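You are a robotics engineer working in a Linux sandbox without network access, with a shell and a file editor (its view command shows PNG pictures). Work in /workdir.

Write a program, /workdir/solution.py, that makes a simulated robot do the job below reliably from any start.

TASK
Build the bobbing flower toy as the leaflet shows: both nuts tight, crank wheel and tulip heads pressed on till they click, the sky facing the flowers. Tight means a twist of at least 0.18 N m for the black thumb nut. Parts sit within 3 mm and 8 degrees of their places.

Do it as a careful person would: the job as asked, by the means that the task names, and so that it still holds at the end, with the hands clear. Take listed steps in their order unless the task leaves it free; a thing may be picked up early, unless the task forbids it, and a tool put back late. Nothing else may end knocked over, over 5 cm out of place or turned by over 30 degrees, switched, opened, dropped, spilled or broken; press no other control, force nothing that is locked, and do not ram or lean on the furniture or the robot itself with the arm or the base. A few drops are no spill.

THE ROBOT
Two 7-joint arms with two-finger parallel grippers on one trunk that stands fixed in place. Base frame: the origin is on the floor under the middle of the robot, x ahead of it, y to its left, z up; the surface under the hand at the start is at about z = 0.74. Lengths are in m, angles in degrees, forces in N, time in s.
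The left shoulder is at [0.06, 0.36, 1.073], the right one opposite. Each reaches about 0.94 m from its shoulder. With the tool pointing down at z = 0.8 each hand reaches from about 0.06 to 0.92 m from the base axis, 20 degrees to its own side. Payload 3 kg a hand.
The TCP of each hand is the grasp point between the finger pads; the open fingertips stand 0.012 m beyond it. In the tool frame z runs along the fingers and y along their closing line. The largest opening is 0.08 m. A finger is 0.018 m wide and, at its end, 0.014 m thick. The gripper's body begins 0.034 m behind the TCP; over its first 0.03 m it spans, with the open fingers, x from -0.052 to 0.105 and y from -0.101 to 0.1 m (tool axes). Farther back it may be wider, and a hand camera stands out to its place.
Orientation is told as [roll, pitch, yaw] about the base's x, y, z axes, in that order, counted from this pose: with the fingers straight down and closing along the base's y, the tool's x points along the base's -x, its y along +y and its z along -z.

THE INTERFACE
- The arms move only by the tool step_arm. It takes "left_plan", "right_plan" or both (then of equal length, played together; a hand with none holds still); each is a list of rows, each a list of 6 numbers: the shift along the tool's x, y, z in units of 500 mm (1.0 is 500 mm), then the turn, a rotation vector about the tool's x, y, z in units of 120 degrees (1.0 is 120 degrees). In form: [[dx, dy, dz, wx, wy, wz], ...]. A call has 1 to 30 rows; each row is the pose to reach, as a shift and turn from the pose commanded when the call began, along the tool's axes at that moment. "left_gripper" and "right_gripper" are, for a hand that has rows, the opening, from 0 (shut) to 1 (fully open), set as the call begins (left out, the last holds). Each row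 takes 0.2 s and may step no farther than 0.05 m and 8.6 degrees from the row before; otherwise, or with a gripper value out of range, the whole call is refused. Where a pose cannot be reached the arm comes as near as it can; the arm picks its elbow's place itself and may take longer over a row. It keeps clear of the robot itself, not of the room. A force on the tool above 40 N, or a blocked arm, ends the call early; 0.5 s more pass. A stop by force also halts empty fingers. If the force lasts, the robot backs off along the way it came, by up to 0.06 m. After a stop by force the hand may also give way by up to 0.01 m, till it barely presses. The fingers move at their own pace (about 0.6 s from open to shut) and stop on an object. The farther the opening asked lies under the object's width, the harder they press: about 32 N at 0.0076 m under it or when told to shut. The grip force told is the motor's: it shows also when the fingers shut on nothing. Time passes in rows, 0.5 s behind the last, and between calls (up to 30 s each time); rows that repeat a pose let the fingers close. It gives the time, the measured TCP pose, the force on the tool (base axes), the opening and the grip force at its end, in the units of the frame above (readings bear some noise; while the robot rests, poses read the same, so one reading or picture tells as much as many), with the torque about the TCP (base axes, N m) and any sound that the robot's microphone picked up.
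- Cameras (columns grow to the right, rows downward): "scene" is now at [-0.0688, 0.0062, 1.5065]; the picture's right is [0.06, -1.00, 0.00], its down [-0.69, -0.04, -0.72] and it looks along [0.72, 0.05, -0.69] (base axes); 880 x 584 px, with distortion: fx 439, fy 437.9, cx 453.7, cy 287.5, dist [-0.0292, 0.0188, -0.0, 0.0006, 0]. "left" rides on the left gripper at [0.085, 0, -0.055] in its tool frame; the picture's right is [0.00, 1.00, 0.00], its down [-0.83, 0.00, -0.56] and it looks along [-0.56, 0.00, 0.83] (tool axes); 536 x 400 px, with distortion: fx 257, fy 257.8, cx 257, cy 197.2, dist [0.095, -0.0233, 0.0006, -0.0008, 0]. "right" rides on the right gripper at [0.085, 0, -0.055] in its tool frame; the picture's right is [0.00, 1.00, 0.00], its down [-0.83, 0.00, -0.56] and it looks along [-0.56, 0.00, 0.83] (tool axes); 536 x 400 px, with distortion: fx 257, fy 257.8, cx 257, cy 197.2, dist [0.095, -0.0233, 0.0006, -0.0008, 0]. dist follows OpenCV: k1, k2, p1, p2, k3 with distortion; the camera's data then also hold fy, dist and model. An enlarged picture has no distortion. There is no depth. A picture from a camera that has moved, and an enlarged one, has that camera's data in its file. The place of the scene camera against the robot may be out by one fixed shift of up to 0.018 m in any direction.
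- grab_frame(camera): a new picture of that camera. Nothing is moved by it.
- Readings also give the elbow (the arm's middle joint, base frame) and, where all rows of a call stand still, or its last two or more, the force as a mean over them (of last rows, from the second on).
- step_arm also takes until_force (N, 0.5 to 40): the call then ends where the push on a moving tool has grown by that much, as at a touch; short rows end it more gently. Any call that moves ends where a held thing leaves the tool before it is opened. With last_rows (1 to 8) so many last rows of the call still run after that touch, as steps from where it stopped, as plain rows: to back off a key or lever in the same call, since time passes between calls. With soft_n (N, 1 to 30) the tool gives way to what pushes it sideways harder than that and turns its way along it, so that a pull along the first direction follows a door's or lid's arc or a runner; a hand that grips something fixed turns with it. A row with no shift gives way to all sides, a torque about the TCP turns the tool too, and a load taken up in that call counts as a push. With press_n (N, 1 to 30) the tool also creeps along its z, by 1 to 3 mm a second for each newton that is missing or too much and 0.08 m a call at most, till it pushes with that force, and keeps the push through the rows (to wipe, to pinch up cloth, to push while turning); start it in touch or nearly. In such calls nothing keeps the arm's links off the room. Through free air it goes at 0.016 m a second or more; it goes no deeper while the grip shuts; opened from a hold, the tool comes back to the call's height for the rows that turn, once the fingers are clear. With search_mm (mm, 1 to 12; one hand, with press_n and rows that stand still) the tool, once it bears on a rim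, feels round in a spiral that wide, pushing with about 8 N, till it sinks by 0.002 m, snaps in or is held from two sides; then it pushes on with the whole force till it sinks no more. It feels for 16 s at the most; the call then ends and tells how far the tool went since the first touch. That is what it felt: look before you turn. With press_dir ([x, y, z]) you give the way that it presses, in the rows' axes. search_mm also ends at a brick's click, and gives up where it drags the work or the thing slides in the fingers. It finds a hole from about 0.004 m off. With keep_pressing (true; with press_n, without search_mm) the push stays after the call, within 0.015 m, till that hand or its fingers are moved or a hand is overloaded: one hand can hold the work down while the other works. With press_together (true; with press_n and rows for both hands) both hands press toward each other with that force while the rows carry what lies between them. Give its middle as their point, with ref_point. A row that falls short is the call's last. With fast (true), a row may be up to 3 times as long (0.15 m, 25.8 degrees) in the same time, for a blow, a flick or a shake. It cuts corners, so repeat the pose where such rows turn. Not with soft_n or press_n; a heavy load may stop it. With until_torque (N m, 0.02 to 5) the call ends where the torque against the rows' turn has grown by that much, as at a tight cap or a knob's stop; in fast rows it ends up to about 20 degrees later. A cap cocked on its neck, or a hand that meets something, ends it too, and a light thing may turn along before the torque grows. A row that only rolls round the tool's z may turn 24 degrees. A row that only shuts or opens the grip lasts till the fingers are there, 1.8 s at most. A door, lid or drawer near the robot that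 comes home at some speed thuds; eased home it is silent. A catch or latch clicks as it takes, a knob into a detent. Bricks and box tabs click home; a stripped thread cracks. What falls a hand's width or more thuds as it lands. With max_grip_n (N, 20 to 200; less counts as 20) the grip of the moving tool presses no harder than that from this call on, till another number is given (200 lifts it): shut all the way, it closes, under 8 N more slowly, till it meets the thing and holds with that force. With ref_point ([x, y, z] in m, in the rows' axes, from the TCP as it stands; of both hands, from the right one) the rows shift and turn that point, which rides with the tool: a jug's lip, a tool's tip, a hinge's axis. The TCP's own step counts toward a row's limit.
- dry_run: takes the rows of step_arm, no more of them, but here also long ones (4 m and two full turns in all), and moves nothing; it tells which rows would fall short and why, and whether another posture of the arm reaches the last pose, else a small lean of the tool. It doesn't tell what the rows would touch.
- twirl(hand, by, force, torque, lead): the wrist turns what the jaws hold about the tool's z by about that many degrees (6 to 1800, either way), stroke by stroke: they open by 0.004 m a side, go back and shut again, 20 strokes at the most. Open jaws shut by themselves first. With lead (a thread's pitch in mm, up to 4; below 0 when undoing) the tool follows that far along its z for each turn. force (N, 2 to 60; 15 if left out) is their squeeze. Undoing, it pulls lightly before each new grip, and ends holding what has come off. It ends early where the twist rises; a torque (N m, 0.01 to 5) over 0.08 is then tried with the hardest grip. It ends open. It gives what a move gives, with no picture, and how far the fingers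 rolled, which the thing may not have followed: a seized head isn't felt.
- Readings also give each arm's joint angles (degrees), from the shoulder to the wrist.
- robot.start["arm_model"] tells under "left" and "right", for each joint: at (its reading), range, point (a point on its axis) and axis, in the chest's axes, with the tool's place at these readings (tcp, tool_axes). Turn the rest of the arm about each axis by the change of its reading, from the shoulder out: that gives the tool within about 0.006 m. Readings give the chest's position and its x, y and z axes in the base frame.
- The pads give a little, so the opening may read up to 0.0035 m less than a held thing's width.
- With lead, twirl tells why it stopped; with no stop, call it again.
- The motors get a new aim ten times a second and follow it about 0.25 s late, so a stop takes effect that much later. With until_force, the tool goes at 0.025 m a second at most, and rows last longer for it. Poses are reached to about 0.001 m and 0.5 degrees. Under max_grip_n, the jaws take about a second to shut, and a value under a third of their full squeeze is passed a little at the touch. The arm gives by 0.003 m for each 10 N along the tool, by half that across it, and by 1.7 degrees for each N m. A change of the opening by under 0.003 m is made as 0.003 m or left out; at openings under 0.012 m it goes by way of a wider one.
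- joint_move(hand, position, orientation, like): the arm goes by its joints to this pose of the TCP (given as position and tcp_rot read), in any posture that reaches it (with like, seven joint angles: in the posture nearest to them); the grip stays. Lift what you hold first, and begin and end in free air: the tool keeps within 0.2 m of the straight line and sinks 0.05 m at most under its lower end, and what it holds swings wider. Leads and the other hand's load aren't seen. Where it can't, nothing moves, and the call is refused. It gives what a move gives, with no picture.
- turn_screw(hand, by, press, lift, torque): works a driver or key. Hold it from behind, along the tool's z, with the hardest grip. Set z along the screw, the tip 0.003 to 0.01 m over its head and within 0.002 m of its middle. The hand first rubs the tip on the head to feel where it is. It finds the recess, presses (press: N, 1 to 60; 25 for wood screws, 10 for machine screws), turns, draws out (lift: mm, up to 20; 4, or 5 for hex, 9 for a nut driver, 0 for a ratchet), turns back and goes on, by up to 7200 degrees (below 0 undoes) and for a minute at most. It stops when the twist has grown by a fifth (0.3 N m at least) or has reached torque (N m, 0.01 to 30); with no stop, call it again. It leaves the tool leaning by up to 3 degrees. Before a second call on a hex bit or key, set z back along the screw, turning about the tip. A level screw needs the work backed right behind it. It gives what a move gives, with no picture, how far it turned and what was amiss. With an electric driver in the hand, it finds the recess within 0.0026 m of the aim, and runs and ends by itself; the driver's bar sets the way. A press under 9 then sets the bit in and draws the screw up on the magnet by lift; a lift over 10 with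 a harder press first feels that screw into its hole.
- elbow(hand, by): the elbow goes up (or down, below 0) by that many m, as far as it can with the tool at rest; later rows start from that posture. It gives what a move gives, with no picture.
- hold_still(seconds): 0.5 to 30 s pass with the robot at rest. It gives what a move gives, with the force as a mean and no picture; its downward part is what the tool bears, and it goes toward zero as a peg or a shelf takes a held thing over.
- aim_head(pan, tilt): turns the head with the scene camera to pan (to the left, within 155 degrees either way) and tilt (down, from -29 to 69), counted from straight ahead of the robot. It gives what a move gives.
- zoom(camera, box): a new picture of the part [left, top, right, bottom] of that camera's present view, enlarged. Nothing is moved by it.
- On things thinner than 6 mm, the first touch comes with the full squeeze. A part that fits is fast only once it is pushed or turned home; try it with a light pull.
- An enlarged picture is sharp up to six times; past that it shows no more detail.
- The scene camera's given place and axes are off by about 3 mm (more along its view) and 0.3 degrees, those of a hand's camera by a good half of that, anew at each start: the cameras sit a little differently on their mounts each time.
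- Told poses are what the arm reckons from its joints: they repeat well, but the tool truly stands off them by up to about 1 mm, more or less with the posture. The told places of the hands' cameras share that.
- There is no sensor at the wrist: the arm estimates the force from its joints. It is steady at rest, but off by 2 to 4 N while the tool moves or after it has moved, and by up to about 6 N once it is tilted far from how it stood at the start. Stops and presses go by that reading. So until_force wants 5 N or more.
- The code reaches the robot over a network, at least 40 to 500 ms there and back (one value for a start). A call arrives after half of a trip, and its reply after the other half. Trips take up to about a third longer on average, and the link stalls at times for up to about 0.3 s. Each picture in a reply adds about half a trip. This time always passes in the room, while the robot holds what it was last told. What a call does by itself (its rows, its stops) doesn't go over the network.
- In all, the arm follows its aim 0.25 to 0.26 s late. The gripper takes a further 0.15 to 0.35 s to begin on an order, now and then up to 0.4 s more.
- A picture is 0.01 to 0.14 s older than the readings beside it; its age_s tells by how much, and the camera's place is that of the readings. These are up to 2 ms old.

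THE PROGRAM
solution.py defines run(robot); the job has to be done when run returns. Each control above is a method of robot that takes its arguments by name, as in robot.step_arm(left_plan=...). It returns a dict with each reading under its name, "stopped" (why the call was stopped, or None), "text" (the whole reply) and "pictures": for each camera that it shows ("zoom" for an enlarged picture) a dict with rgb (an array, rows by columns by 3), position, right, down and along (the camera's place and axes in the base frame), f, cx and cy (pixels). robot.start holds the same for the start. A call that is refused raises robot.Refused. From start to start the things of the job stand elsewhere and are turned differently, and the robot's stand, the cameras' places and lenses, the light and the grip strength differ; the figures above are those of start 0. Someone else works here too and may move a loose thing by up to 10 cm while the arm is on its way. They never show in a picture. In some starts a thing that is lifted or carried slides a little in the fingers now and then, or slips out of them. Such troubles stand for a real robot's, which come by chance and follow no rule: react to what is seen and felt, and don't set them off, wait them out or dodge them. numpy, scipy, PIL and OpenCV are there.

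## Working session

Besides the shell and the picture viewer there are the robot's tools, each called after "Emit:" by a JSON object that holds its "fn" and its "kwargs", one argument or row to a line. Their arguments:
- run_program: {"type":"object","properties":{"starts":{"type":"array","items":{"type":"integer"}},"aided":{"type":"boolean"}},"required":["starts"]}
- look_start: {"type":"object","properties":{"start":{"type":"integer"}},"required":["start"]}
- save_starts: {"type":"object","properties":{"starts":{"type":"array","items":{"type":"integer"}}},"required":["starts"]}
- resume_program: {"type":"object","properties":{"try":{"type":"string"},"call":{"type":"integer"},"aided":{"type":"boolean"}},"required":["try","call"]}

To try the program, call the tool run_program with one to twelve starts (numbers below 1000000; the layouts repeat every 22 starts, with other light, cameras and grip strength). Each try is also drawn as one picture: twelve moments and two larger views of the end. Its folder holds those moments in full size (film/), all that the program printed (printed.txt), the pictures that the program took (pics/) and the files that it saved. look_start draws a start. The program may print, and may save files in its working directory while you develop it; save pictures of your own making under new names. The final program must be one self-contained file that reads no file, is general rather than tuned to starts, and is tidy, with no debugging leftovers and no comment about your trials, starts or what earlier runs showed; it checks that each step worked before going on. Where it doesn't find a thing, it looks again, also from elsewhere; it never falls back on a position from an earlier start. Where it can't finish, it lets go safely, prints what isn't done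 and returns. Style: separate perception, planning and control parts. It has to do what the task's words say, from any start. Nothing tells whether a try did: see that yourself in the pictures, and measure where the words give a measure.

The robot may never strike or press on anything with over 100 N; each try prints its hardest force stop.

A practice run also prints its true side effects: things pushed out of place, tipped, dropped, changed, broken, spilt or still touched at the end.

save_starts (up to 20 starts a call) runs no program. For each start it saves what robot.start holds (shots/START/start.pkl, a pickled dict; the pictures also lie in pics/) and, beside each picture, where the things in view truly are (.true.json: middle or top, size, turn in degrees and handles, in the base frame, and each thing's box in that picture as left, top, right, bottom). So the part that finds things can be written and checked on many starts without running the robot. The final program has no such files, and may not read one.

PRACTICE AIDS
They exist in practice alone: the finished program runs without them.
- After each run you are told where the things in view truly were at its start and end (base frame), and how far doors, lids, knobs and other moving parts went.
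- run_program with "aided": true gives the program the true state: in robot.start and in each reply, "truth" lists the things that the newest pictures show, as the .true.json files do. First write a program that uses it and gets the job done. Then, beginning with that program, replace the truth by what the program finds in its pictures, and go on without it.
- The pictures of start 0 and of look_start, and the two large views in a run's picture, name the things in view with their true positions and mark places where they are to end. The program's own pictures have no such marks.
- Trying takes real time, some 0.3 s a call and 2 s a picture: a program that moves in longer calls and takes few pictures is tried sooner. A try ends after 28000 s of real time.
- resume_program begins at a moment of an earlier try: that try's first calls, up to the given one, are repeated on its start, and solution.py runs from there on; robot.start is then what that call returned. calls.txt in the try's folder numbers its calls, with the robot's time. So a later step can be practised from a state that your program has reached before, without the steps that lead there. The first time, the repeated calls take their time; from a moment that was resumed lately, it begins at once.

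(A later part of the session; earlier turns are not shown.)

```bash
cd /workdir && cat src/25_things.py
```

```text
class Kind:
    """A sort of part.

    rests:  the ways it can lie on a table, each with the turn (degrees) after which it looks the same again.
            It may be put down in the first few of them, which steady counts.
    twins:  the motions that bring it onto itself.
    holds:  where two fingers can take it, twins aside: (point in mm, closing line, width in mm, cost) and, if
            the fingers can come from one side only, the way they point."""

    def __init__(self, name, shape, rests, twins=(np.eye(4),), holds=(), steady=1):
        self.name, self.shape, self.twins, self.holds, self.steady = name, shape, np.array(twins), holds, steady
        self.rests = [(self.on_table(T), period) for T, period in rests]
        self.is_round = len(twins) >= 24

    def on_table(self, T):
        points, middle = apply(T, self.shape.quads.reshape(-1, 3)), apply(T, self.shape.middle)
        return shift(-middle[0], -middle[1], TABLE - points[:, 2].min()) @ T

    def like(self, pose, other):
        """The twin of a pose that comes nearest to another pose."""
        twin = max(pose @ self.twins, key=lambda T: np.trace(T[:3, :3].T @ other[:3, :3]))
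        return twin @ turn(Z, heading(twin[:3, :3].T @ other[:3, 0]) * self.is_round)


def spins(axis, step):
    return [turn(axis, angle) for angle in range(0, 360, step)]


def axial_holds(width, costs, lines=(Y,)):
    """Holds across a thing's z axis, from the cost of each height."""
    return [((0, 0, z), line, width, cost) for z, cost in costs.items() for line in lines]


def picket_hold(end, slant, lean):
    """A hold across the corners of an end picket: one fingertip reaches into the gap beside it, as far as it goes."""
    (sin, cos), (flat, steep) = ((np.sin(a), np.cos(a)) for a in np.radians([slant, lean]))
    ahead, overlap = np.array([-end * sin, cos, 0]), 8 * sin - 0.6
    corner = (60 * end, 0, 43.5 - overlap * steep / flat) + ahead * (6 * sin - 3 * cos + overlap)
    way = ahead * flat - Z * steep
    return (corner - 12 * way - 9 * (ahead * steep + Z * flat), np.array([cos, end * sin, 0]), 12 * cos + 6 * sin,
            abs(60 - lean) / 15 + (33 - slant) / 6, way)


def stem_kind(name, length):
    return Kind(name, stem_shape(length), [(turn(Y, 90 + 190 / (length - 45)), 360), (turn(Y, 85.7), 360)], spins(Z, 15),
                axial_holds(7.7, {length - 10: 0.5, length - 18: 0.1, length - 27: 0}))


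def tulip_kind(name, paint):
    return Kind(name, tulip_shape(paint), [(STANDING, 72), (turn(X, 180), 72), (turn(Y, 75), 360), (turn(Y, 105), 360)],
                spins(Z, 15), axial_holds(34, {15: 0, 18: 0.3}))


STANDING = np.eye(4)
BASE = Kind("base", base_shape(), [(STANDING, 360)])
LEAFLET = Kind("leaflet", leaflet_shape(), [(STANDING, 360)])
WALL = Kind("wall", wall_shape(), [(STANDING, 180), (turn(Y, 90), 360), (turn(X, 90), 360)], spins(Z, 180),
            axial_holds(55.2, {58: 0, 66: 0.2, 74: 0.6, 40: 0.5})
            + [((0, 18, z), X, 12, cost) for z, cost in ((60, 0.5), (68, 0.7), (75, 1))])
CAMSHAFT = Kind("camshaft", camshaft_shape(), [(turn(X, angle), 360) for angle in range(0, 360, 60)],
                holds=[((x, 0, 0), T[:3, 1], 10, 0) for x in (-26, 26) for T in spins(X, 15)[:12]])
DECK = Kind("deck", deck_shape(), [(STANDING, 180), (turn(X, 90), 360)], spins(Z, 180),
            [((x, 0, z), Y, 55.7, x / 40 + z / 10 - 1) for x in (0, 20) for z in (10, 12, 14, 16, 17.5)])
NUT = Kind("nut", nut_shape(), [(STANDING, 45), (turn(X, 90) @ turn(Z, 22.5), 180)],
           [T @ flip for T in spins(Z, 15) for flip in (STANDING, turn_about((0, 0, 8 * MM), turn(X, 180)))],
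           axial_holds(26.5, {8: 0, 12: 0, 16: 0.1}))
CRANK = Kind("crank wheel", crank_shape(),
             [(turn(X, angle), 360) for angle in (0, 90, 180, 270)] + [(turn(Y, -90), 360), (turn(Y, 60), 360)],
             holds=[(apply(T, (x, 0, z)), T[:3, 1], 48, abs(z) / 10 + abs(x - 9) / 10)
                    for T in spins(X, 45)[:4] for x in (9, 13.5) for z in (-4, 0, 4)], steady=5)
LEAF = Kind("leaf pair", leaf_shape(), [(STANDING, 180), (turn(X, 180), 180), (turn(X, 90), 360)], spins(Z, 180),
            axial_holds(17.8, {8: 0, 14: 0.1}) + axial_holds(17.8, {17.5: 0.6}, [T[:3, 1] for T in spins(Z, 15)[:12]]))
TOADSTOOL = Kind("toadstool", toadstool_shape(), [(turn(Y, 69), 360), (turn(Y, 150), 360), (STANDING, 1)], spins(Z, 15),
                 [((0, 0, 34), Y, 34, 0, apply(turn(Y, lean), -Z)) for lean in steps(0, 150, 7.5)])
FENCE = Kind("fence", fence_shape(), [(turn(X, 90), 360), (STANDING, 180)], spins(Z, 180),
             [picket_hold(end, slant, lean) for end in SIDES for slant in (27, 33) for lean in (60, 52, 45)], steady=0)
SKY = Kind("sky", sky_shape(), [(turn(X, 90), 360), (turn(X, -90), 360)],
           holds=[(apply(turn(Y, at_arch), 96 * Z) + 98 * Z, Y, 6, abs(at_arch) / 18, apply(turn(Y, at_arch + lean), -Z))
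                  for at_arch in steps(-60, 60, 7.5) for lean in steps(-40, 40, 5)], steady=0)
STEM_LENGTHS = (122, 146, 100)
STEMS = [stem_kind(f"{name} stem", length) for name, length in zip(("medium", "long", "short"), STEM_LENGTHS)]
TULIPS = [tulip_kind("red tulip", RED), tulip_kind("yellow tulip", YELLOW), tulip_kind("purple tulip", PURPLE)]

SKY_SLOT = at_mm(0, 52, 6)
FENCE_IN_RACK, SKY_RIGHTED = at_mm(0, -27.3, 8), at_mm(0, 28.8, 8) @ turn(X, 2.5)

# The holders that the kit comes in, and what stands where in them.
RACKS = [
    (Kind("cradle", cradle_shape(), [(STANDING, 360)]), [(CAMSHAFT, at_mm(0, 0, 32.8))]),
    (Kind("wall rack", block_shape(170, 76, 22), [(STANDING, 360)]),
     [(WALL, at_mm(-59, 0, 8)), (WALL, at_mm(-1, 0, 8)), (CRANK, at_mm(43.3, 0, 32))]),
    (Kind("sky rack", block_shape(200, 99.5, 22), [(STANDING, 360)]),
     [(FENCE, FENCE_IN_RACK), (SKY, at_mm(0, 28, 8) @ turn(X, -3.8))]),
    (Kind("stem rack", block_shape(190, 49.6, 34), [(STANDING, 360)]),
     [(TOADSTOOL, at_mm(-69, 0, 20)), (STEMS[1], at_mm(-23, 0, 8)), (STEMS[2], at_mm(23, 0, 8)),
      (STEMS[0], at_mm(69, 0, 8))]),
]
LOOSE = [DECK, *TULIPS, NUT, NUT, LEAF, LEAF, LEAF]
MOVING = [CAMSHAFT, CRANK, LEAF, *STEMS, *TULIPS]


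class Thing:
    """One thing on the table. It rides on its parent: a rack, the toy, a hand or nothing."""

    def __init__(self, kind, local=None, parent=None):
        self.kind, self.shape, self.local, self.parent = kind, kind.shape, local, parent
        self.home = self.last_seen = None

    @property
    def root(self):
        return self.parent.root if isinstance(self.parent, Thing) else self

    def rides_on(self, other):
        return self is other or (isinstance(self.parent, Thing) and self.parent.rides_on(other))

    @property
    def known(self):
        return self.root.local is not None

    @property
    def pose(self):
        return self.local if self.parent is None else self.parent.pose @ self.local

    @pose.setter
    def pose(self, T):
        self.local = T if self.parent is None else inverse(self.parent.pose) @ T

    @property
    def middle(self):
        return apply(self.pose, self.shape.middle)

    def attach(self, parent, pose=None):
        pose = self.pose if pose is None else pose
        self.parent = parent
        self.pose = pose

    def forget(self):
        self.last_seen = self.middle if self.known else self.last_seen
        self.parent = self.local = None
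```

```bash
cd /workdir && cat src/30_vision.py
```

```text
# ======================================================================================================
# Perception
# ======================================================================================================

class Palette:
    """Tells for each colour how likely it is to be each of the paints, after balancing on the table's colour."""

    BALANCED_CLOTH = np.array([82.0, 100.0, 116.0])
    # paint: (log red over green, log blue over green, log brightness over the table's), and their spreads
    SAMPLES = [
        (CLOTH, (-0.17, 0.125, -0.2), (0.05, 0.05, 0.55)),
        (WOOD, (0.22, -0.32, -0.35), (0.08, 0.075, 0.42)),
        (DARK, (-0.03, 0.03, -1.15), (0.08, 0.08, 0.36)),
        (DARK, (0.24, -0.33, -1.75), (0.13, 0.15, 0.4)),
        (GREEN, (-0.64, -0.6, -0.6), (0.11, 0.11, 0.45)),
        (LIME, (-0.51, -0.83, -0.45), (0.07, 0.15, 0.45)),
        (LIME, (-0.37, -0.72, -0.35), (0.06, 0.1, 0.45)),
        (BLUE, (-0.36, 0.57, -0.75), (0.2, 0.13, 0.5)),
        (ORANGE, (0.63, -0.89, -0.35), (0.1, 0.24, 0.45)),
        (RED, (0.95, -0.04, -0.6), (0.2, 0.1, 0.55)),
        (YELLOW, (0.13, -1.25, -0.1), (0.07, 0.33, 0.4)),
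        (PURPLE, (0.4, 0.75, -0.5), (0.12, 0.13, 0.45)),
        (WHITE, (-0.01, -0.01, 0.05), (0.055, 0.055, 0.42)),
        (AZURE, (-0.36, 0.22, 0.1), (0.06, 0.05, 0.4)),
    ]

    def __init__(self, samples):
        """The samples are colours from around the table top, which is the commonest tint among them."""
        tints = self.features(samples)[:, :2]
        alike = np.linalg.norm(tints[:, None] - tints[None], axis=2) < 0.05
        cloth = self.cloth = np.median(samples[alike[alike.sum(axis=1).argmax()]], axis=0)
        levels = np.arange(64) * 4 + 1.5
        colours = np.stack(np.meshgrid(levels, levels, levels, indexing="ij"), axis=-1).reshape(-1, 3)
        features = self.features(colours * (self.BALANCED_CLOTH / cloth))
        odds = np.zeros((PLAIN + 1, len(colours)), np.float32)
        for paint, mean, spread in self.SAMPLES:
            far = (((features - mean) / spread) ** 2).sum(axis=1)
            odds[paint] += (1 + far / 10) ** -6.5 / np.prod(spread)
        self.table = odds / (odds.sum(axis=0) + 0.02)

    @staticmethod
    def features(rgb):
        r, g, b = np.log(rgb.T + 6.0)
        return np.column_stack([r - g, b - g, np.log(rgb.mean(axis=1) + 6.0) - np.log(106.0)])

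    def chance(self, paint, rgb):
        level = np.clip(rgb, 0, 255).astype(np.int32) >> 2
        return self.table[paint, (level[..., 0] << 12) + (level[..., 1] << 6) + level[..., 2]]


class Camera:
    """A pinhole camera; its axes are the picture's right, its down and the way it looks."""

    def __init__(self, origin, axes, focal, middle, size):
        self.origin, self.axes, self.focal = np.array(origin, float), np.array(axes, float), float(focal)
        self.middle, self.size = np.array(middle, float), np.array(size)

    def project(self, points):
        local = (points - self.origin) @ self.axes.T
        depth = np.maximum(local[..., 2], 1e-3)
        return local[..., :2] * (self.focal / depth[..., None]) + self.middle, depth

    def shows(self, pixels, margin=3):
        return np.all((pixels > margin) & (pixels < self.size - 1 - margin), axis=-1)

    def rays(self, pixels):
        """Directions through the pixels, scaled to unit depth."""
        flat = (np.asarray(pixels, float) - self.middle) / self.focal
        return flat @ self.axes[:2] + self.axes[2]

    def box_around(self, points):
        """The part of the picture to enlarge so that it shows these points."""
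        pixels = np.clip(self.project(np.asarray(points))[0], 0, self.size)
        low, high = pixels.min(axis=0), pixels.max(axis=0)
        half = self.size / 2 * np.clip(((high - low + 8) / self.size).max(), 1 / 6, 0.99)
        middle = np.clip((low + high) / 2, half, self.size - half)
        return [int(round(edge)) for edge in (*(middle - half), *(middle + half))]


class View(Camera):
    """An enlarged picture, with how far its camera may be off (slack) and the hands as they stood in it."""

    def __init__(self, picture, name, camera, slack, hands, palette):
        self.rgb = cv2.GaussianBlur(np.asarray(picture["rgb"], np.float32), (0, 0), 0.7)
        super().__init__(camera.origin, camera.axes, picture["f"], (picture["cx"], picture["cy"]), self.rgb.shape[1::-1])
        self.name, self.slack, self.hands, self.palette = name, slack, hands, palette
        self._chances = {}

    def colours(self, pixels):
        return cv2.remap(self.rgb, pixels.astype(np.float32), None, cv2.INTER_LINEAR, borderMode=cv2.BORDER_REPLICATE)

    def chances(self, paint):
        if paint not in self._chances:
            self._chances[paint] = self.palette.chance(paint, self.rgb)
        return self._chances[paint]


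def cast(view, placed, pixels):
    """Depth, paint and owner of what each pixel would show of the placed shapes; -1 where it shows none."""
    depth, paint, owner = np.full(len(pixels), np.inf), np.full(len(pixels), -1), np.full(len(pixels), -1)
    rays = view.rays(pixels)
    for index, (shape, T) in enumerate(placed):
        eye, local = apply(inverse(T), view.origin), rays @ T[:3, :3]
        toward = shape.middle - eye
        along = unit(local) @ toward
        near = np.flatnonzero((toward @ toward - along ** 2 < shape.radius ** 2) & (along > -shape.radius))
        faces = np.flatnonzero(((shape.centre - eye) * shape.normal).sum(axis=1) < -1e-9)
        if not len(near) or not len(faces):
            continue
        spokes = shape.quads[faces] - eye
        planes = np.cross(spokes, np.roll(spokes, -1, axis=1))
        inside = np.ones((len(near), len(faces)), bool)
        for k in range(4):
            inside &= local[near] @ planes[:, k].T <= 1e-15
        ray, face = np.nonzero(inside)
        ray, face = near[ray], faces[face]
        slope = np.minimum((local[ray] * shape.normal[face]).sum(axis=1), -1e-9)
        far = ((shape.centre[face] - eye) * shape.normal[face]).sum(axis=1) / slope
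        far = far + shape.inlay[face] * 0.0015 / slope
        order = np.argsort(-far)
        order = order[far[order] < depth[ray[order]]]
        depth[ray[order]], paint[ray[order]], owner[ray[order]] = far[order], shape.paint[face[order]], index
    return depth, paint, owner


class Outline:
    """Points on the visible paint borders of a shape, with their normals in the picture pointing away from it."""

    def __init__(self, view, shape, T, others=(), count=160):
        eye = apply(inverse(T), view.origin)
        front = np.append(((shape.centre - eye) * shape.normal).sum(axis=1) < 0, False)[shape.sides]
        paints = np.append(shape.paint, -1)[shape.sides]
        ends, depth = view.project(apply(T, shape.edges))
        border = (front[:, 0] != front[:, 1]) | (front[:, 0] & (paints[:, 0] != paints[:, 1]))
        length = np.linalg.norm(ends[:, 1] - ends[:, 0], axis=1) * (border & (depth.min(axis=1) > 0.01))
        total = np.cumsum(np.minimum(length, 3000))
        marks = np.arange(0.5, total[-1], 2.0)
        edge = np.searchsorted(total, marks)
        part = 1 - (total[edge] - marks) / np.minimum(length[edge], 3000)
        points = shape.edges[edge, 0] + (shape.edges[edge, 1] - shape.edges[edge, 0]) * part[:, None]
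        pixels, depth = view.project(apply(T, points))
        chosen = np.flatnonzero(view.shows(pixels, 5))
        chosen = chosen[::1 + len(chosen) // (2 * count)]
        edge, part, points, pixels, depth = (a[chosen] for a in (edge, part, points, pixels, depth))
        normal = unit(ends[edge, 1] - ends[edge, 0]) @ [[0, 1], [-1, 0]]
        probes = np.vstack([pixels - 0.4 * normal, pixels + 0.4 * normal])
        far, paint, owner = (a.reshape(2, -1) for a in cast(view, [(shape, T), *others], probes))
        inner = np.argmin(np.where(owner == 0, far, np.inf), axis=0)
        each = np.arange(len(edge))
        own, other = paint[inner, each], paint[1 - inner, each]
        good = (owner[inner, each] == 0) & (own != other) & (own != PLAIN) & (far.min(axis=0) > depth - 0.004)
        good &= np.where(owner[1 - inner, each] == 0, other != PLAIN, far[1 - inner, each] > depth - 0.001)
        self.edge, self.part, self.points = edge[good], part[good], points[good]
        self.pixels, self.depth = pixels[good], depth[good]
        self.normal = (normal * (1 - 2 * inner)[:, None])[good]
        self.own, self.other = own[good], np.where(other == PLAIN, -1, other)[good]

    def match(self, view, reach):
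        """How far along its normal each point's border lies in the picture, and how plain the evidence is."""
        if not len(self.points):
            return np.zeros(0), np.zeros(0)
        grain = np.median(self.depth) / view.focal
        stride = max(1.0, 0.0002 / grain)
        deep, span = int(np.clip(0.0013 / grain / stride, 3, 6)), int(np.clip(reach / grain / stride, 2, 60))
        offsets = np.arange(-span, span + 1)
        probes = stride * np.arange(-span - deep, span + deep + 1)
        rgb = view.colours(self.pixels[:, None] + probes[None, :, None] * self.normal[:, None])

        def beside(values, k):
            return values[:, deep + k:deep + k + len(offsets)]

        def fading(paint, way):
            """How much less of a paint lies that way; glossy things show their paint only some way in."""
            chance = view.palette.chance(paint[:, None], rgb)
            far, near, beyond = ((beside(chance, way * k) + beside(chance, way * (k + 1))) / 2 for k in (-deep, -3, 2))
            return np.maximum(near, 0.7 * far) - beyond

        leaving = fading(self.own, 1)
        evidence = np.clip(np.where(self.other[:, None] < 0, leaving, 0.6 * leaving + 0.4 * fading(self.other, -1)), 0, 1)
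        root = np.sqrt(rgb + 4)
        before, here, after = (np.linalg.norm(beside(root, k + 1) - beside(root, k - 1), axis=2) for k in (-1, 0, 1))
        peak = (here >= before) & (here >= after)
        score = peak * evidence * np.sqrt(here) * np.exp(-(offsets / (span + 1.0)) ** 2)
        best = (np.arange(len(score)), score.argmax(axis=1))
        fine = (after[best] - before[best]) / np.maximum(2 * (2 * here[best] - before[best] - after[best]), 1e-6)
        strength = peak[best] * np.clip(evidence[best] * 2, 0, 1) * np.clip(here[best] / 0.4, 0, 1)
        return stride * (offsets[best[1]] + np.clip(fine, -0.5, 0.5)), strength


class Guess:
    """A shape's pose as far as it is known: it may be off by these spreads (mm, degrees) in the given frame."""

    def __init__(self, shape, pose, frame, spread):
        self.shape, self.first, self.frame = shape, pose, frame
        self.spread = np.maximum(spread, 1e-3) * np.array([MM] * 3 + [np.pi / 180] * 3)
        self.change = np.zeros(6)
        self.support, self.points, self.camera_shifts = 0, 0, {}

    @property
    def pose(self):
        return self.frame @ twist(self.change) @ inverse(self.frame) @ self.first


OUTLINE_BIAS = 0.0002   # by about so much an outline as a whole may look wider or narrower than it is


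def fit(guesses, views, others=(), reach=0.004):
    """Moves the guesses till their outlines lie on the borders in the views; each camera may shift by its slack.

    Each guess gets the cameras' shifts and its support: the share of its outline that was found, as a geometric mean
    over the views."""
    cameras = sorted({view.name for view in views})
    slots = {camera: 6 * len(guesses) + 3 * k for k, camera in enumerate(cameras)}
    slack = {view.name: view.slack for view in views}
    spread = np.concatenate([guess.spread for guess in guesses] + [[slack[camera]] * 3 for camera in cameras])
    state = np.concatenate([guess.change for guess in guesses] + [np.zeros(3 * len(cameras))])
    origins = [view.origin for view in views]

    def take(state):
        for k, guess in enumerate(guesses):
            guess.change = state[6 * k:6 * k + 6]
        for view, origin in zip(views, origins):
            view.origin = origin + state[slots[view.name]:][:3]

    def sight(reach):
        found = []
        for (k, guess), view in itertools.product(enumerate(guesses), views):
            rest = [(g.shape, g.pose) for g in guesses if g is not guess] + list(others) + view.hands
            outline = Outline(view, guess.shape, guess.pose, rest)
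            offset, strength = outline.match(view, reach)
            if len(offset):
                found.append((k, view, outline, outline.pixels + offset[:, None] * outline.normal, strength))
        return found

    def misfit(k, view, outline, targets):
        """Distances (m) of the outline's points from their borders, their noise, and their derivatives."""
        guess = guesses[k]
        points = apply(guess.pose, outline.points)
        pixels, depth = view.project(points)
        across = outline.normal @ view.axes[:2]
        across -= np.outer(((pixels - view.middle) * outline.normal).sum(axis=1) / view.focal, view.axes[2])
        levers = points - apply(guess.frame, guess.change[:3])
        rates = np.zeros((len(points), len(state)))
        rates[:, 6 * k:6 * k + 3] = across @ guess.frame[:3, :3]
        rates[:, 6 * k + 3:6 * k + 6] = np.cross(levers, across) @ guess.frame[:3, :3]
        rates[:, slots[view.name]:slots[view.name] + 3] = -across
        errors = ((pixels - targets) * outline.normal).sum(axis=1) * depth / view.focal
        return errors, np.hypot(0.5 * depth / view.focal, 0.00015), rates

    ladder = [reach]
    while ladder[-1] > 0.0012:
        ladder.append(ladder[-1] * 0.6)
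    for rung in [reach] + ladder + [0.0008]:
        found = sight(rung)
        for narrowing in (0.6, 0.35, 0.2, 0.2):
            normal, pull = np.diag(spread ** -2.0), -state / spread ** 2
            for k, view, outline, targets, strength in found:
                errors, noise, rates = misfit(k, view, outline, targets)
                width = np.maximum(rung * narrowing, 1.5 * noise)
                weights = strength / (1 + (errors / width) ** 2) ** 2 / np.maximum(noise, width / 3) ** 2
                weights *= min(1.0, 50 / len(errors))
                common = weights / (weights.sum() + OUTLINE_BIAS ** -2)
                normal += rates.T @ ((rates - common @ rates) * weights[:, None])
                pull -= rates.T @ ((errors - common @ errors) * weights)
            state = state + np.linalg.solve(normal, pull)
            take(state)
    tally = np.zeros((len(guesses), 3))
    for k, view, outline, targets, strength in found:
        errors, noise, _ = misfit(k, view, outline, targets)
        say, share = min(len(errors), 40), ((np.abs(errors) < 3 * noise) & (strength > 0.4)).mean()
        tally[k] += say * np.log(max(share, 0.08)), say, len(errors)
    for guess, (logs, say, count) in zip(guesses, tally):
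        guess.support, guess.points = np.exp(logs / max(say, 1)) * min(say / 20, 1), int(count)
        guess.camera_shifts = {camera: state[slot:slot + 3] for camera, slot in slots.items()}
    for view, origin in zip(views, origins):
        view.origin = origin


def paint_map(view, paint, known, blur):
    """How much of a paint shows around each pixel, that of the known things aside."""
    free = np.ones(view.rgb.shape[:2], np.uint8)
    for other, T in known:
        pixels, depth = view.project(apply(T, other.quads[other.paint == paint]))
        for quad in pixels[depth.min(axis=1) > 0.01].round().astype(np.int32):
            cv2.fillConvexPoly(free, quad, 0)
    return cv2.GaussianBlur(view.chances(paint) * cv2.erode(free, None), (0, 0), max(blur, 0.6))


def patches(views, paint, points, known, size):
    """The middles of patches of a paint, about that large, that two of the views show at the same of these points."""
    votes = []
    for view in views:
        pixels, depth = view.project(points)
        column, row = np.clip(pixels, 0, view.size - 1).astype(int).T
        votes.append(paint_map(view, paint, known, 0.003 * view.focal / np.median(depth))[row, column] * view.shows(pixels))
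    votes = np.sort(votes, axis=0)
    votes = np.sqrt(votes[-1] * votes[-2]) + 0.5 * votes[:-2].sum(axis=0)
    while votes.max() > 0.2:
        near = np.linalg.norm(points - points[votes.argmax()], axis=1) < size
        yield np.average(points, axis=0, weights=votes * near * (votes > 0.5 * votes.max()))
        votes[near] = 0


def scan(view, shape, poses, offsets, blur, known=(), keep=4):
    """The likeliest distinct placements among the poses shifted by the offsets; known things are blanked out."""
    spread = blur * view.focal / np.median(view.project(apply(poses[0], shape.middle) + offsets)[1])
    maps = np.zeros((PLAIN + 1, *view.rgb.shape[:2]), np.float32)
    for paint in np.unique(shape.paint):
        maps[paint] = paint_map(view, paint, known, 0.5 * spread)
    outlines = [(T, Outline(view, shape, T, count=70)) for T in poses]
    outlines = [(T, outline) for T, outline in outlines if len(outline.points) >= 12]
    if outlines and len(offsets) > 1000:
        chief = np.bincount(np.concatenate([outline.own for _, outline in outlines])).argmax()
        middle = np.vstack([apply(T, outline.points[outline.own == chief]) for T, outline in outlines]).mean(axis=0)
        side = 1 + int(shape.radius / blur * spread)
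        pixels = view.project(middle + offsets)[0]
        column, row = np.clip(pixels, 0, view.size - 1).astype(int).T
        presence = cv2.blur(maps[chief], (side, side))[row, column] * view.shows(pixels, -side / 2)
        offsets = offsets[presence >= 0.25 * presence.max()]

    def scores(outline, T, offsets, which):
        pixels = view.project(apply(T, outline.points[which]) + offsets[:, None])[0]
        total = 0
        for side in (1, -1):
            probe = pixels - side * max(spread, 1.5) * outline.normal[which]
            column, row = np.moveaxis(np.clip(probe + 0.5, 0, view.size - 1).astype(int), -1, 0)
            total = total + side * maps[outline.own[which], row, column] * view.shows(pixels)
        return total.mean(axis=1)

    found = []
    for T, outline in outlines:
        rough = scores(outline, T, offsets, slice(None, None, 1 + len(outline.points) // 16))
        likely = offsets[np.argsort(-rough)[:400]]
        fine = scores(outline, T, likely, slice(None))
        found += [(fine[k], shift(likely[k]) @ T) for k in np.argsort(-fine)[:40]]
    best = []
    for score, T in sorted(found, key=lambda item: -item[0]):
        corners = apply(T, shape.corners)
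        if all(np.linalg.norm(corners[:, None] - apply(B, shape.corners), axis=2).min(axis=1).max()
               > max(4 * blur, 0.5 * shape.radius * (shape.radius < 0.04)) for _, B in best):
            best.append((score, T))
            if len(best) == keep:
                break
    return best
```

```bash
cd /workdir && cat src/35_world.py src/60_control.py
```

```text
class World:
    """Where everything is believed to be."""

    def __init__(self):
        self.base, self.leaflet = Thing(BASE), Thing(LEAFLET)
        self.racks = [Thing(kind) for kind, _ in RACKS]
        racked = [Thing(kind, T, rack) for rack, (_, contents) in zip(self.racks, RACKS) for kind, T in contents]
        self.things = [self.base, self.leaflet, *self.racks, *racked, *[Thing(kind) for kind in LOOSE]]

    def of_kind(self, kind):
        return [thing for thing in self.things if thing.kind is kind]

    def placed(self, without=()):
        return [(thing.shape, thing.pose) for thing in self.things if thing.known and thing not in without]

    def clouds(self, without=()):
        return [apply(T, shape.cloud) for shape, T in self.placed(without)]

    def group(self, root, without=()):
        """A thing with all that rides on it."""
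        return [thing for thing in self.things if thing.rides_on(root) and thing not in without]

    def moving_parts(self):
        return [thing for thing in self.group(self.base) if thing.kind in MOVING]

    def group_shape(self, root, without=()):
        def within(thing):
            return np.eye(4) if thing is root else within(thing.parent) @ thing.local

        group = self.group(root, without)
        return joined([(thing.shape, within(thing)) for thing in group]) if len(group) > 1 else root.shape


# How far a pose may be off, in mm along and degrees about a frame's axes.
FLAT = (10, 10, 0.6, 0.2, 0.2, 10)
FREE = (12, 12, 8, 15, 15, 15)
SEATED = (2, 2, 3, 3, 3, 3)
HELD = (0.8, 0.8, 0.8, 1, 1.5, 1.5)
SLIPPED = (3, 1, 3, 1.5, 6, 1.5)

WORK_AREA = ((0.78, 0.0), (0.28, 0.5))


def trusted(guess):
    return guess is not None and guess.support > 0.5 and guess.points >= 20


def better(guess, other, margin):
    """The other guess if it is borne out better by that margin, or else the first."""
    return other if trusted(other) and (not trusted(guess) or other.support > guess.support + margin) else guess


def best_fit(guesses, views, known, reach):
    for guess in guesses:
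        fit([guess], views, known, reach)
    return max(guesses, key=lambda guess: guess.support, default=None)


def search(shape, rests, views, area, known, spread=FLAT, yaws=None):
    """The best guess of a shape that rests in one of the given ways in an area: (centre, half its extent)."""
    (centre, half), guesses = area, []
    step = float(np.clip(shape.radius / 8, 0.003, 0.005))
    step_turn = float(np.clip(np.degrees(2 * step / shape.radius), 3, 15))
    offsets = grid(steps(-half[0], half[0], step), steps(-half[1], half[1], step), [0])
    poses = [shift(centre[0], centre[1], 0) @ turn(Z, yaw) @ T for T, period in rests
             for yaw in (np.arange(0, period, step_turn) if yaws is None else steps(*yaws, step_turn))]
    for score, T in scan(views[0], shape, poses, offsets, step, known):
        if score > 0.1 and (not guesses or score > 0.7 * guesses[0][0]):
            guess = Guess(shape, T, shift(apply(T, shape.middle)), spread)
            fit([guess], views, known, 1.5 * step)
            middle = apply(guess.pose, shape.middle)
            if all(other is not shape or norm(apply(B, other.middle) - middle) > 0.012 for other, B in known):
                guesses.append((score, guess))
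    return max(guesses, key=lambda found: found[0] + found[1].support, default=(0, None))[1]


def find(world, root, views, area=WORK_AREA):
    """Looks over an area for a thing that stands on the table; first as a kit is laid out, then in any way."""
    shape, known = world.group_shape(root, world.moving_parts()), world.placed(world.group(root))
    facing = (-135, -45) if root.shape.radius > 0.09 else None
    guess = search(shape, root.kind.rests[:1], views, area, known, FLAT, facing)
    if not trusted(guess) or guess.support < 0.65:
        guess = better(guess, search(shape, root.kind.rests, views, area, known, FREE if root.kind.holds else FLAT), 0.1)
    if trusted(guess):
        root.pose = guess.pose
        root.home = guess.pose if root.home is None else root.home
    return trusted(guess)


def attitudes(kind, step):
    """All the ways in which a part can be turned, about so many degrees apart."""
    axes = [turn(Z, yaw) @ turn(Y, tilt) for tilt in steps(0, 180, step)
            for yaw in steps(0, 360, step / max(np.sin(np.radians(tilt)), step / 360))[1:]]
    return [T @ turn(Z, spin) for T in axes for spin in steps(0, 360 / len(kind.twins), 360 if kind.is_round else step)[1:]
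            ] or axes


def find_fallen(world, thing, views, area):
    """Looks for a part that may lie anyhow, also on or against other things, by its brightest paint."""
    shape, known, (centre, half) = thing.shape, world.placed([thing]), area
    amounts = np.bincount(shape.paint, shape.areas, PLAIN + 1)
    paint = (amounts * [1e-3 if paint in (WOOD, WHITE) else paint != PLAIN for paint in range(PLAIN + 1)]).argmax()
    heart = np.average(shape.centre, axis=0, weights=shape.areas * (shape.paint == paint))
    points = grid(*[steps(c - h, c + h, 0.005) for c, h in zip(centre, half)], steps(TABLE + 0.004, TABLE + 0.16, 0.005))
    if world.leaflet.known:
        points = points[apply(inverse(world.leaflet.pose @ turn(X, -30)), points)[:, 1] < -0.012]
    blur = float(np.clip(shape.radius / 9, 0.002, 0.008))
    turns = attitudes(thing.kind, 9 if thing.kind in STEMS else 18)
    for spot in itertools.islice(patches(views, paint, points, known, 1.3 * shape.radius), 3):
        guesses = []
        for view in sorted(views, key=lambda view: -paint_map(view, paint, known, 4)[
                tuple(np.clip(view.project(spot)[0], 0, view.size - 1).astype(int)[::-1])])[:2]:
            offsets = grid(*[steps(-4 * blur, 4 * blur, blur)] * 2) @ view.axes[:2]
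            poses = [shift(spot) @ T @ shift(-heart) for T in turns]
            guesses += [Guess(shape, T, shift(spot), FREE) for _, T in scan(view, shape, poses, offsets, blur, known)]
        guess = best_fit(guesses, views, known, 2.5 * blur)
        if trusted(guess):
            thing.pose = guess.pose
            return True
    return False


def track(world, root, views, without=(), spread=FLAT, far=0.03):
    """Corrects the pose of a thing that stands by itself from near views; False if it isn't about there."""
    without = [*without, *world.moving_parts()]
    shape, known = world.group_shape(root, without), world.placed(world.group(root, without))
    frame = shift(apply(root.pose, shape.middle))
    guess = Guess(shape, root.pose, frame, spread)
    fit([guess], views, known, 0.004)
    if not trusted(guess) or guess.support < 0.7:
        span = min(np.degrees(far / shape.radius), 90)
        other = search(shape, [(shift(-frame[0, 3], -frame[1, 3], 0) @ root.pose, 0)], views, (at(frame), (far, far)),
                       known, spread, (-span, span))
        guess = better(guess, other, 0.08)
    if trusted(guess):
        root.pose = guess.pose
    return trusted(guess)


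def refit(world, thing, views, spread, frame=None, reach=0.003):
    """A guess of one thing's pose, made from where it is believed to be."""
    guess = Guess(thing.shape, thing.pose, shift(thing.middle) if frame is None else frame, spread)
    fit([guess], views, world.placed([thing]), reach)
    return guess


def track_stem(world, stem, views):
    """Corrects how high a stem stands on its cam and how it leans in its bush."""
    shape, known = world.group_shape(stem), world.placed(world.group(stem))
    bush = stem.parent.pose @ shift(np.round(stem.local[0, 3] / 0.052) * 0.052, 0, 0.105)
    lowest_pose = stem.kind.like(bush @ at_mm(0, 0, -35), stem.pose)
    guesses = [Guess(shape, shift(0, 0, rise) @ lowest_pose, bush, (1.5, 1.5, 2, 1.5, 1.5, 0)) for rise in (0.003, 0.009)]
    best = best_fit(guesses, views, known, 0.007)
    if trusted(best):
        stem.pose = best.pose
    return trusted(best)


def track_leaf(world, leaf, views):
    """Corrects how a leaf pair is turned on its stem."""
    guesses = [Guess(leaf.shape, leaf.pose @ T, leaf.pose, (1.5, 1.5, 2, 1, 1, 15)) for T in spins(Z, 30)[:6]]
    best = best_fit(guesses, views, world.placed([leaf]), 0.004)
    if trusted(best):
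        leaf.local = leaf.local @ turn(Z, heading((inverse(leaf.pose) @ best.pose)[:3, 0]))
    return trusted(best)


def track_seated(world, thing, poses, views):
    """Finds a thing on the toy, at or near one of these poses."""
    guesses = [Guess(thing.shape, T, shift(apply(T, thing.shape.middle)), SEATED) for T in poses]
    best = best_fit(guesses, views, world.placed(world.group(thing)), 0.004)
    return best.pose if trusted(best) else None


def track_held(world, thing, tool, views):
    """Corrects how a thing lies in the fingers, between which it may have slid or swung, and sets the views by it."""
    guess = refit(world, thing, views, HELD, tool)
    if guess.support < 0.8:
        guess = better(guess, refit(world, thing, views, SLIPPED, tool, 0.005), 0.1)
    if guess.support < 0.7:
        known, step = world.placed([thing]), min(np.degrees(0.004 / thing.shape.radius), 5)
        poses = [tool @ turn(Y, angle) @ thing.local for angle in steps(-45, 45, step)]
        offsets = grid(steps(-0.04, 0.04, 0.002), [0], steps(-0.04, 0.04, 0.002)) @ tool[:3, :3].T
        poses = [T for view in views for _, T in scan(view, thing.shape, poses, offsets, 0.002, known, 3)] + poses[::4]
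        others = [Guess(thing.shape, T, tool, SLIPPED) for T in poses]
        guess = better(guess, best_fit(others, views, known, 0.003), 0.15)
    if trusted(guess):
        thing.pose = guess.pose
        for view in views:
            view.origin, view.slack = view.origin + guess.camera_shifts[view.name], min(view.slack, 0.001)
    return trusted(guess)


def mount_error(view, fingers):
    """How far a hand's camera sits from its told place, judged by its own fingers."""
    view.hands, view.slack = [], 0.004
    guesses = [Guess(shape, T, T, np.zeros(6)) for shape, T in fingers]
    fit(guesses, [view], reach=0.006)
    return guesses[0].camera_shifts[view.name] if all(trusted(guess) for guess in guesses) else None


# ======================================================================================================
# Control
# ======================================================================================================

class Mishap(Exception):
    """Something didn't go as planned; the step may be tried again."""


class Sensor:
    """What is known of one camera."""

    def __init__(self, picture):
        self.told = Camera(picture["position"], [picture["right"], picture["down"], picture["along"]], picture["f"],
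                           (picture["cx"], picture["cy"]), np.shape(picture["rgb"])[1::-1])
        self.error, self.palette = np.zeros(3), None


class Arm:
    """One arm with its gripper. A held thing is its load; while it works at close quarters, it is engaged in a grip."""

    STILL_ROWS = 3

    def __init__(self, rig, side):
        self.rig, self.side, self.load, self.load_width, self.engaged = rig, side, None, 0.0, None

    @property
    def pose(self):
        T = shift(self.rig.readings[self.side + "_position"])
        T[:3, :3] = Rotation.from_euler("xyz", self.rig.readings[self.side + "_tcp_rot"], degrees=True).as_matrix()
        return T @ DOWN

    @property
    def opening(self):
        return self.rig.readings[self.side + "_opening"]

    @property
    def force(self):
        return np.array(self.rig.readings[self.side + "_contact_force"])

    @property
    def joints(self):
        return np.array(self.rig.readings[self.side + "_joint angles"])

    @property
    def other(self):
        return self.rig.arms[HANDS[1 - HANDS.index(self.side)]]

    @property
    def fingers(self):
        return [(FINGER, self.pose @ T @ shift(0, self.opening / 2, 0)) for T in spins(Z, 180)]

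    @property
    def links(self):
        """All of the arm that can hide something from a camera."""
        ends = SHOULDERS[self.side], np.array(self.rig.readings[self.side + "_elbow"]), arm_rods(self.side, self.pose)[1][0]
        return [(HAND, self.pose), *self.fingers, *[(LIMB, shift(a) @ turn_onto(Z, b - a)) for a, b in zip(ends, ends[1:])]]

    def run(self, poses, opening=None, **options):
        """Runs through the poses. False if a touch that was asked for ended that early."""
        poses = list(poses)
        if opening is not None:
            options[self.side + "_gripper"] = float(np.clip(opening / WIDE_OPEN, 0, 1))
        while poses:
            back = inverse(self.pose)
            rows = [np.append(at(back @ T) / 0.5, turn_vector(back @ T) / 120) for T in poses[:30]]
            count = max(1, next((k for k, row in enumerate(rows) if max(norm(row[:3]), norm(row[3:])) > 1), len(rows)))
            reply = self.rig.call("step_arm", **{self.side + "_plan": np.array(rows[:count]).tolist()}, **options)
            stopped = reply["stopped"] or ""
            poses = poses[count:]
            options.pop(self.side + "_gripper", None)
            if self.load and ("left the tool" in stopped or self.opening < self.load_width / 2):
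                name = self.load.kind.name
                self.load.forget()
                self.load = None
                raise Mishap(f"the {name} slipped out of the fingers")
            if "passed its limit" in stopped or (stopped and not {"until_force", "search_mm"} & set(options)):
                raise Mishap(f"the {self.side} arm was stopped: {stopped}")
            if stopped:
                return False
        return True

    def line(self, goal, step=0.012, settle=True, **options):
        """Goes straight to a pose near by."""
        poses = glide(self.side, self.pose, goal, step, 5.0)
        return self.run(poses + poses[-1:] * (self.STILL_ROWS * settle), **options)

    def unwind(self, goal, joints):
        """Goes through free air to a pose, in the posture nearest to these joint angles; False if there is no way."""
        angles = Rotation.from_matrix((goal @ DOWN)[:3, :3]).as_euler("xyz", degrees=True)
        try:
            self.rig.call("joint_move", hand=self.side, position=at(goal).tolist(), orientation=angles.tolist(), like=joints)
        except Mishap:
            return False
        return True

    def raise_elbow(self):
        self.rig.call("elbow", hand=self.side, by=0.15)

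    def press(self, way, force, rows=5, **options):
        """Creeps along a way till the tool pushes with that force."""
        self.run([self.pose] * rows, press_n=force, press_dir=(way @ self.pose[:3, :3]).tolist(), **options)

    def twirl(self, by, torque):
        """Turns a nut stroke by stroke, and tells whether the twist has reached that torque."""
        stopped = self.rig.call("twirl", hand=self.side, by=by, torque=torque, lead=PITCH)["stopped"]
        if stopped and "twist" not in stopped:
            raise Mishap(f"the {self.side} arm was stopped: {stopped}")
        return bool(stopped)

    def set_opening(self, opening, **options):
        self.run([self.pose], opening, **options)

    def grip(self, width, **options):
        """Shuts the fingers, and tells whether they have met something of about that width."""
        self.set_opening(0, **options)
        return width * 0.8 - 0.003 < self.opening < width * 1.1 + 0.002


class Rig:
    """The robot: its arms and its cameras."""

    def __init__(self, robot):
        self.robot, self.readings, self.clicks = robot, robot.start, 0
        self.arms = {side: Arm(self, side) for side in HANDS}
        self.sensors = {name: Sensor(robot.start["pictures"][name]) for name in ("scene", *HANDS)}

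    def call(self, tool, **arguments):
        try:
            reply = getattr(self.robot, tool)(**arguments)
        except self.robot.Refused as refusal:
            raise Mishap(f"{tool} was refused: {refusal}") from None
        if "left_position" in reply:
            self.readings = reply
        self.clicks += any(sound in str(reply.get("heard")) for sound in ("snap", "click"))
        return reply

    def camera(self, name):
        camera, error = copy.copy(self.sensors[name].told), self.sensors[name].error
        if name in self.arms:
            T = self.arms[name].pose
            camera.origin, camera.axes = apply(T, EYE + error), EYE_AXES @ T[:3, :3].T
        else:
            camera.origin = camera.origin + error
        return camera

    def look(self, name, points, slack=0.0003):
        """An enlarged picture of these points."""
        camera = self.camera(name)
        picture = self.call("zoom", camera=name, box=camera.box_around(points))["pictures"]["zoom"]
        hands = [link for arm in self.arms.values() for link in arm.links]
        view = View(picture, name, camera, slack, hands, self.sensors[name].palette)
        if view.palette is None:
            pixels = view.project(grid(steps(0.53, 0.95, 0.015), steps(-0.55, 0.55, 0.015), [TABLE]))[0]
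            view.palette = self.sensors[name].palette = Palette(view.colours(pixels[view.shows(pixels)][None])[0])
        return view
```

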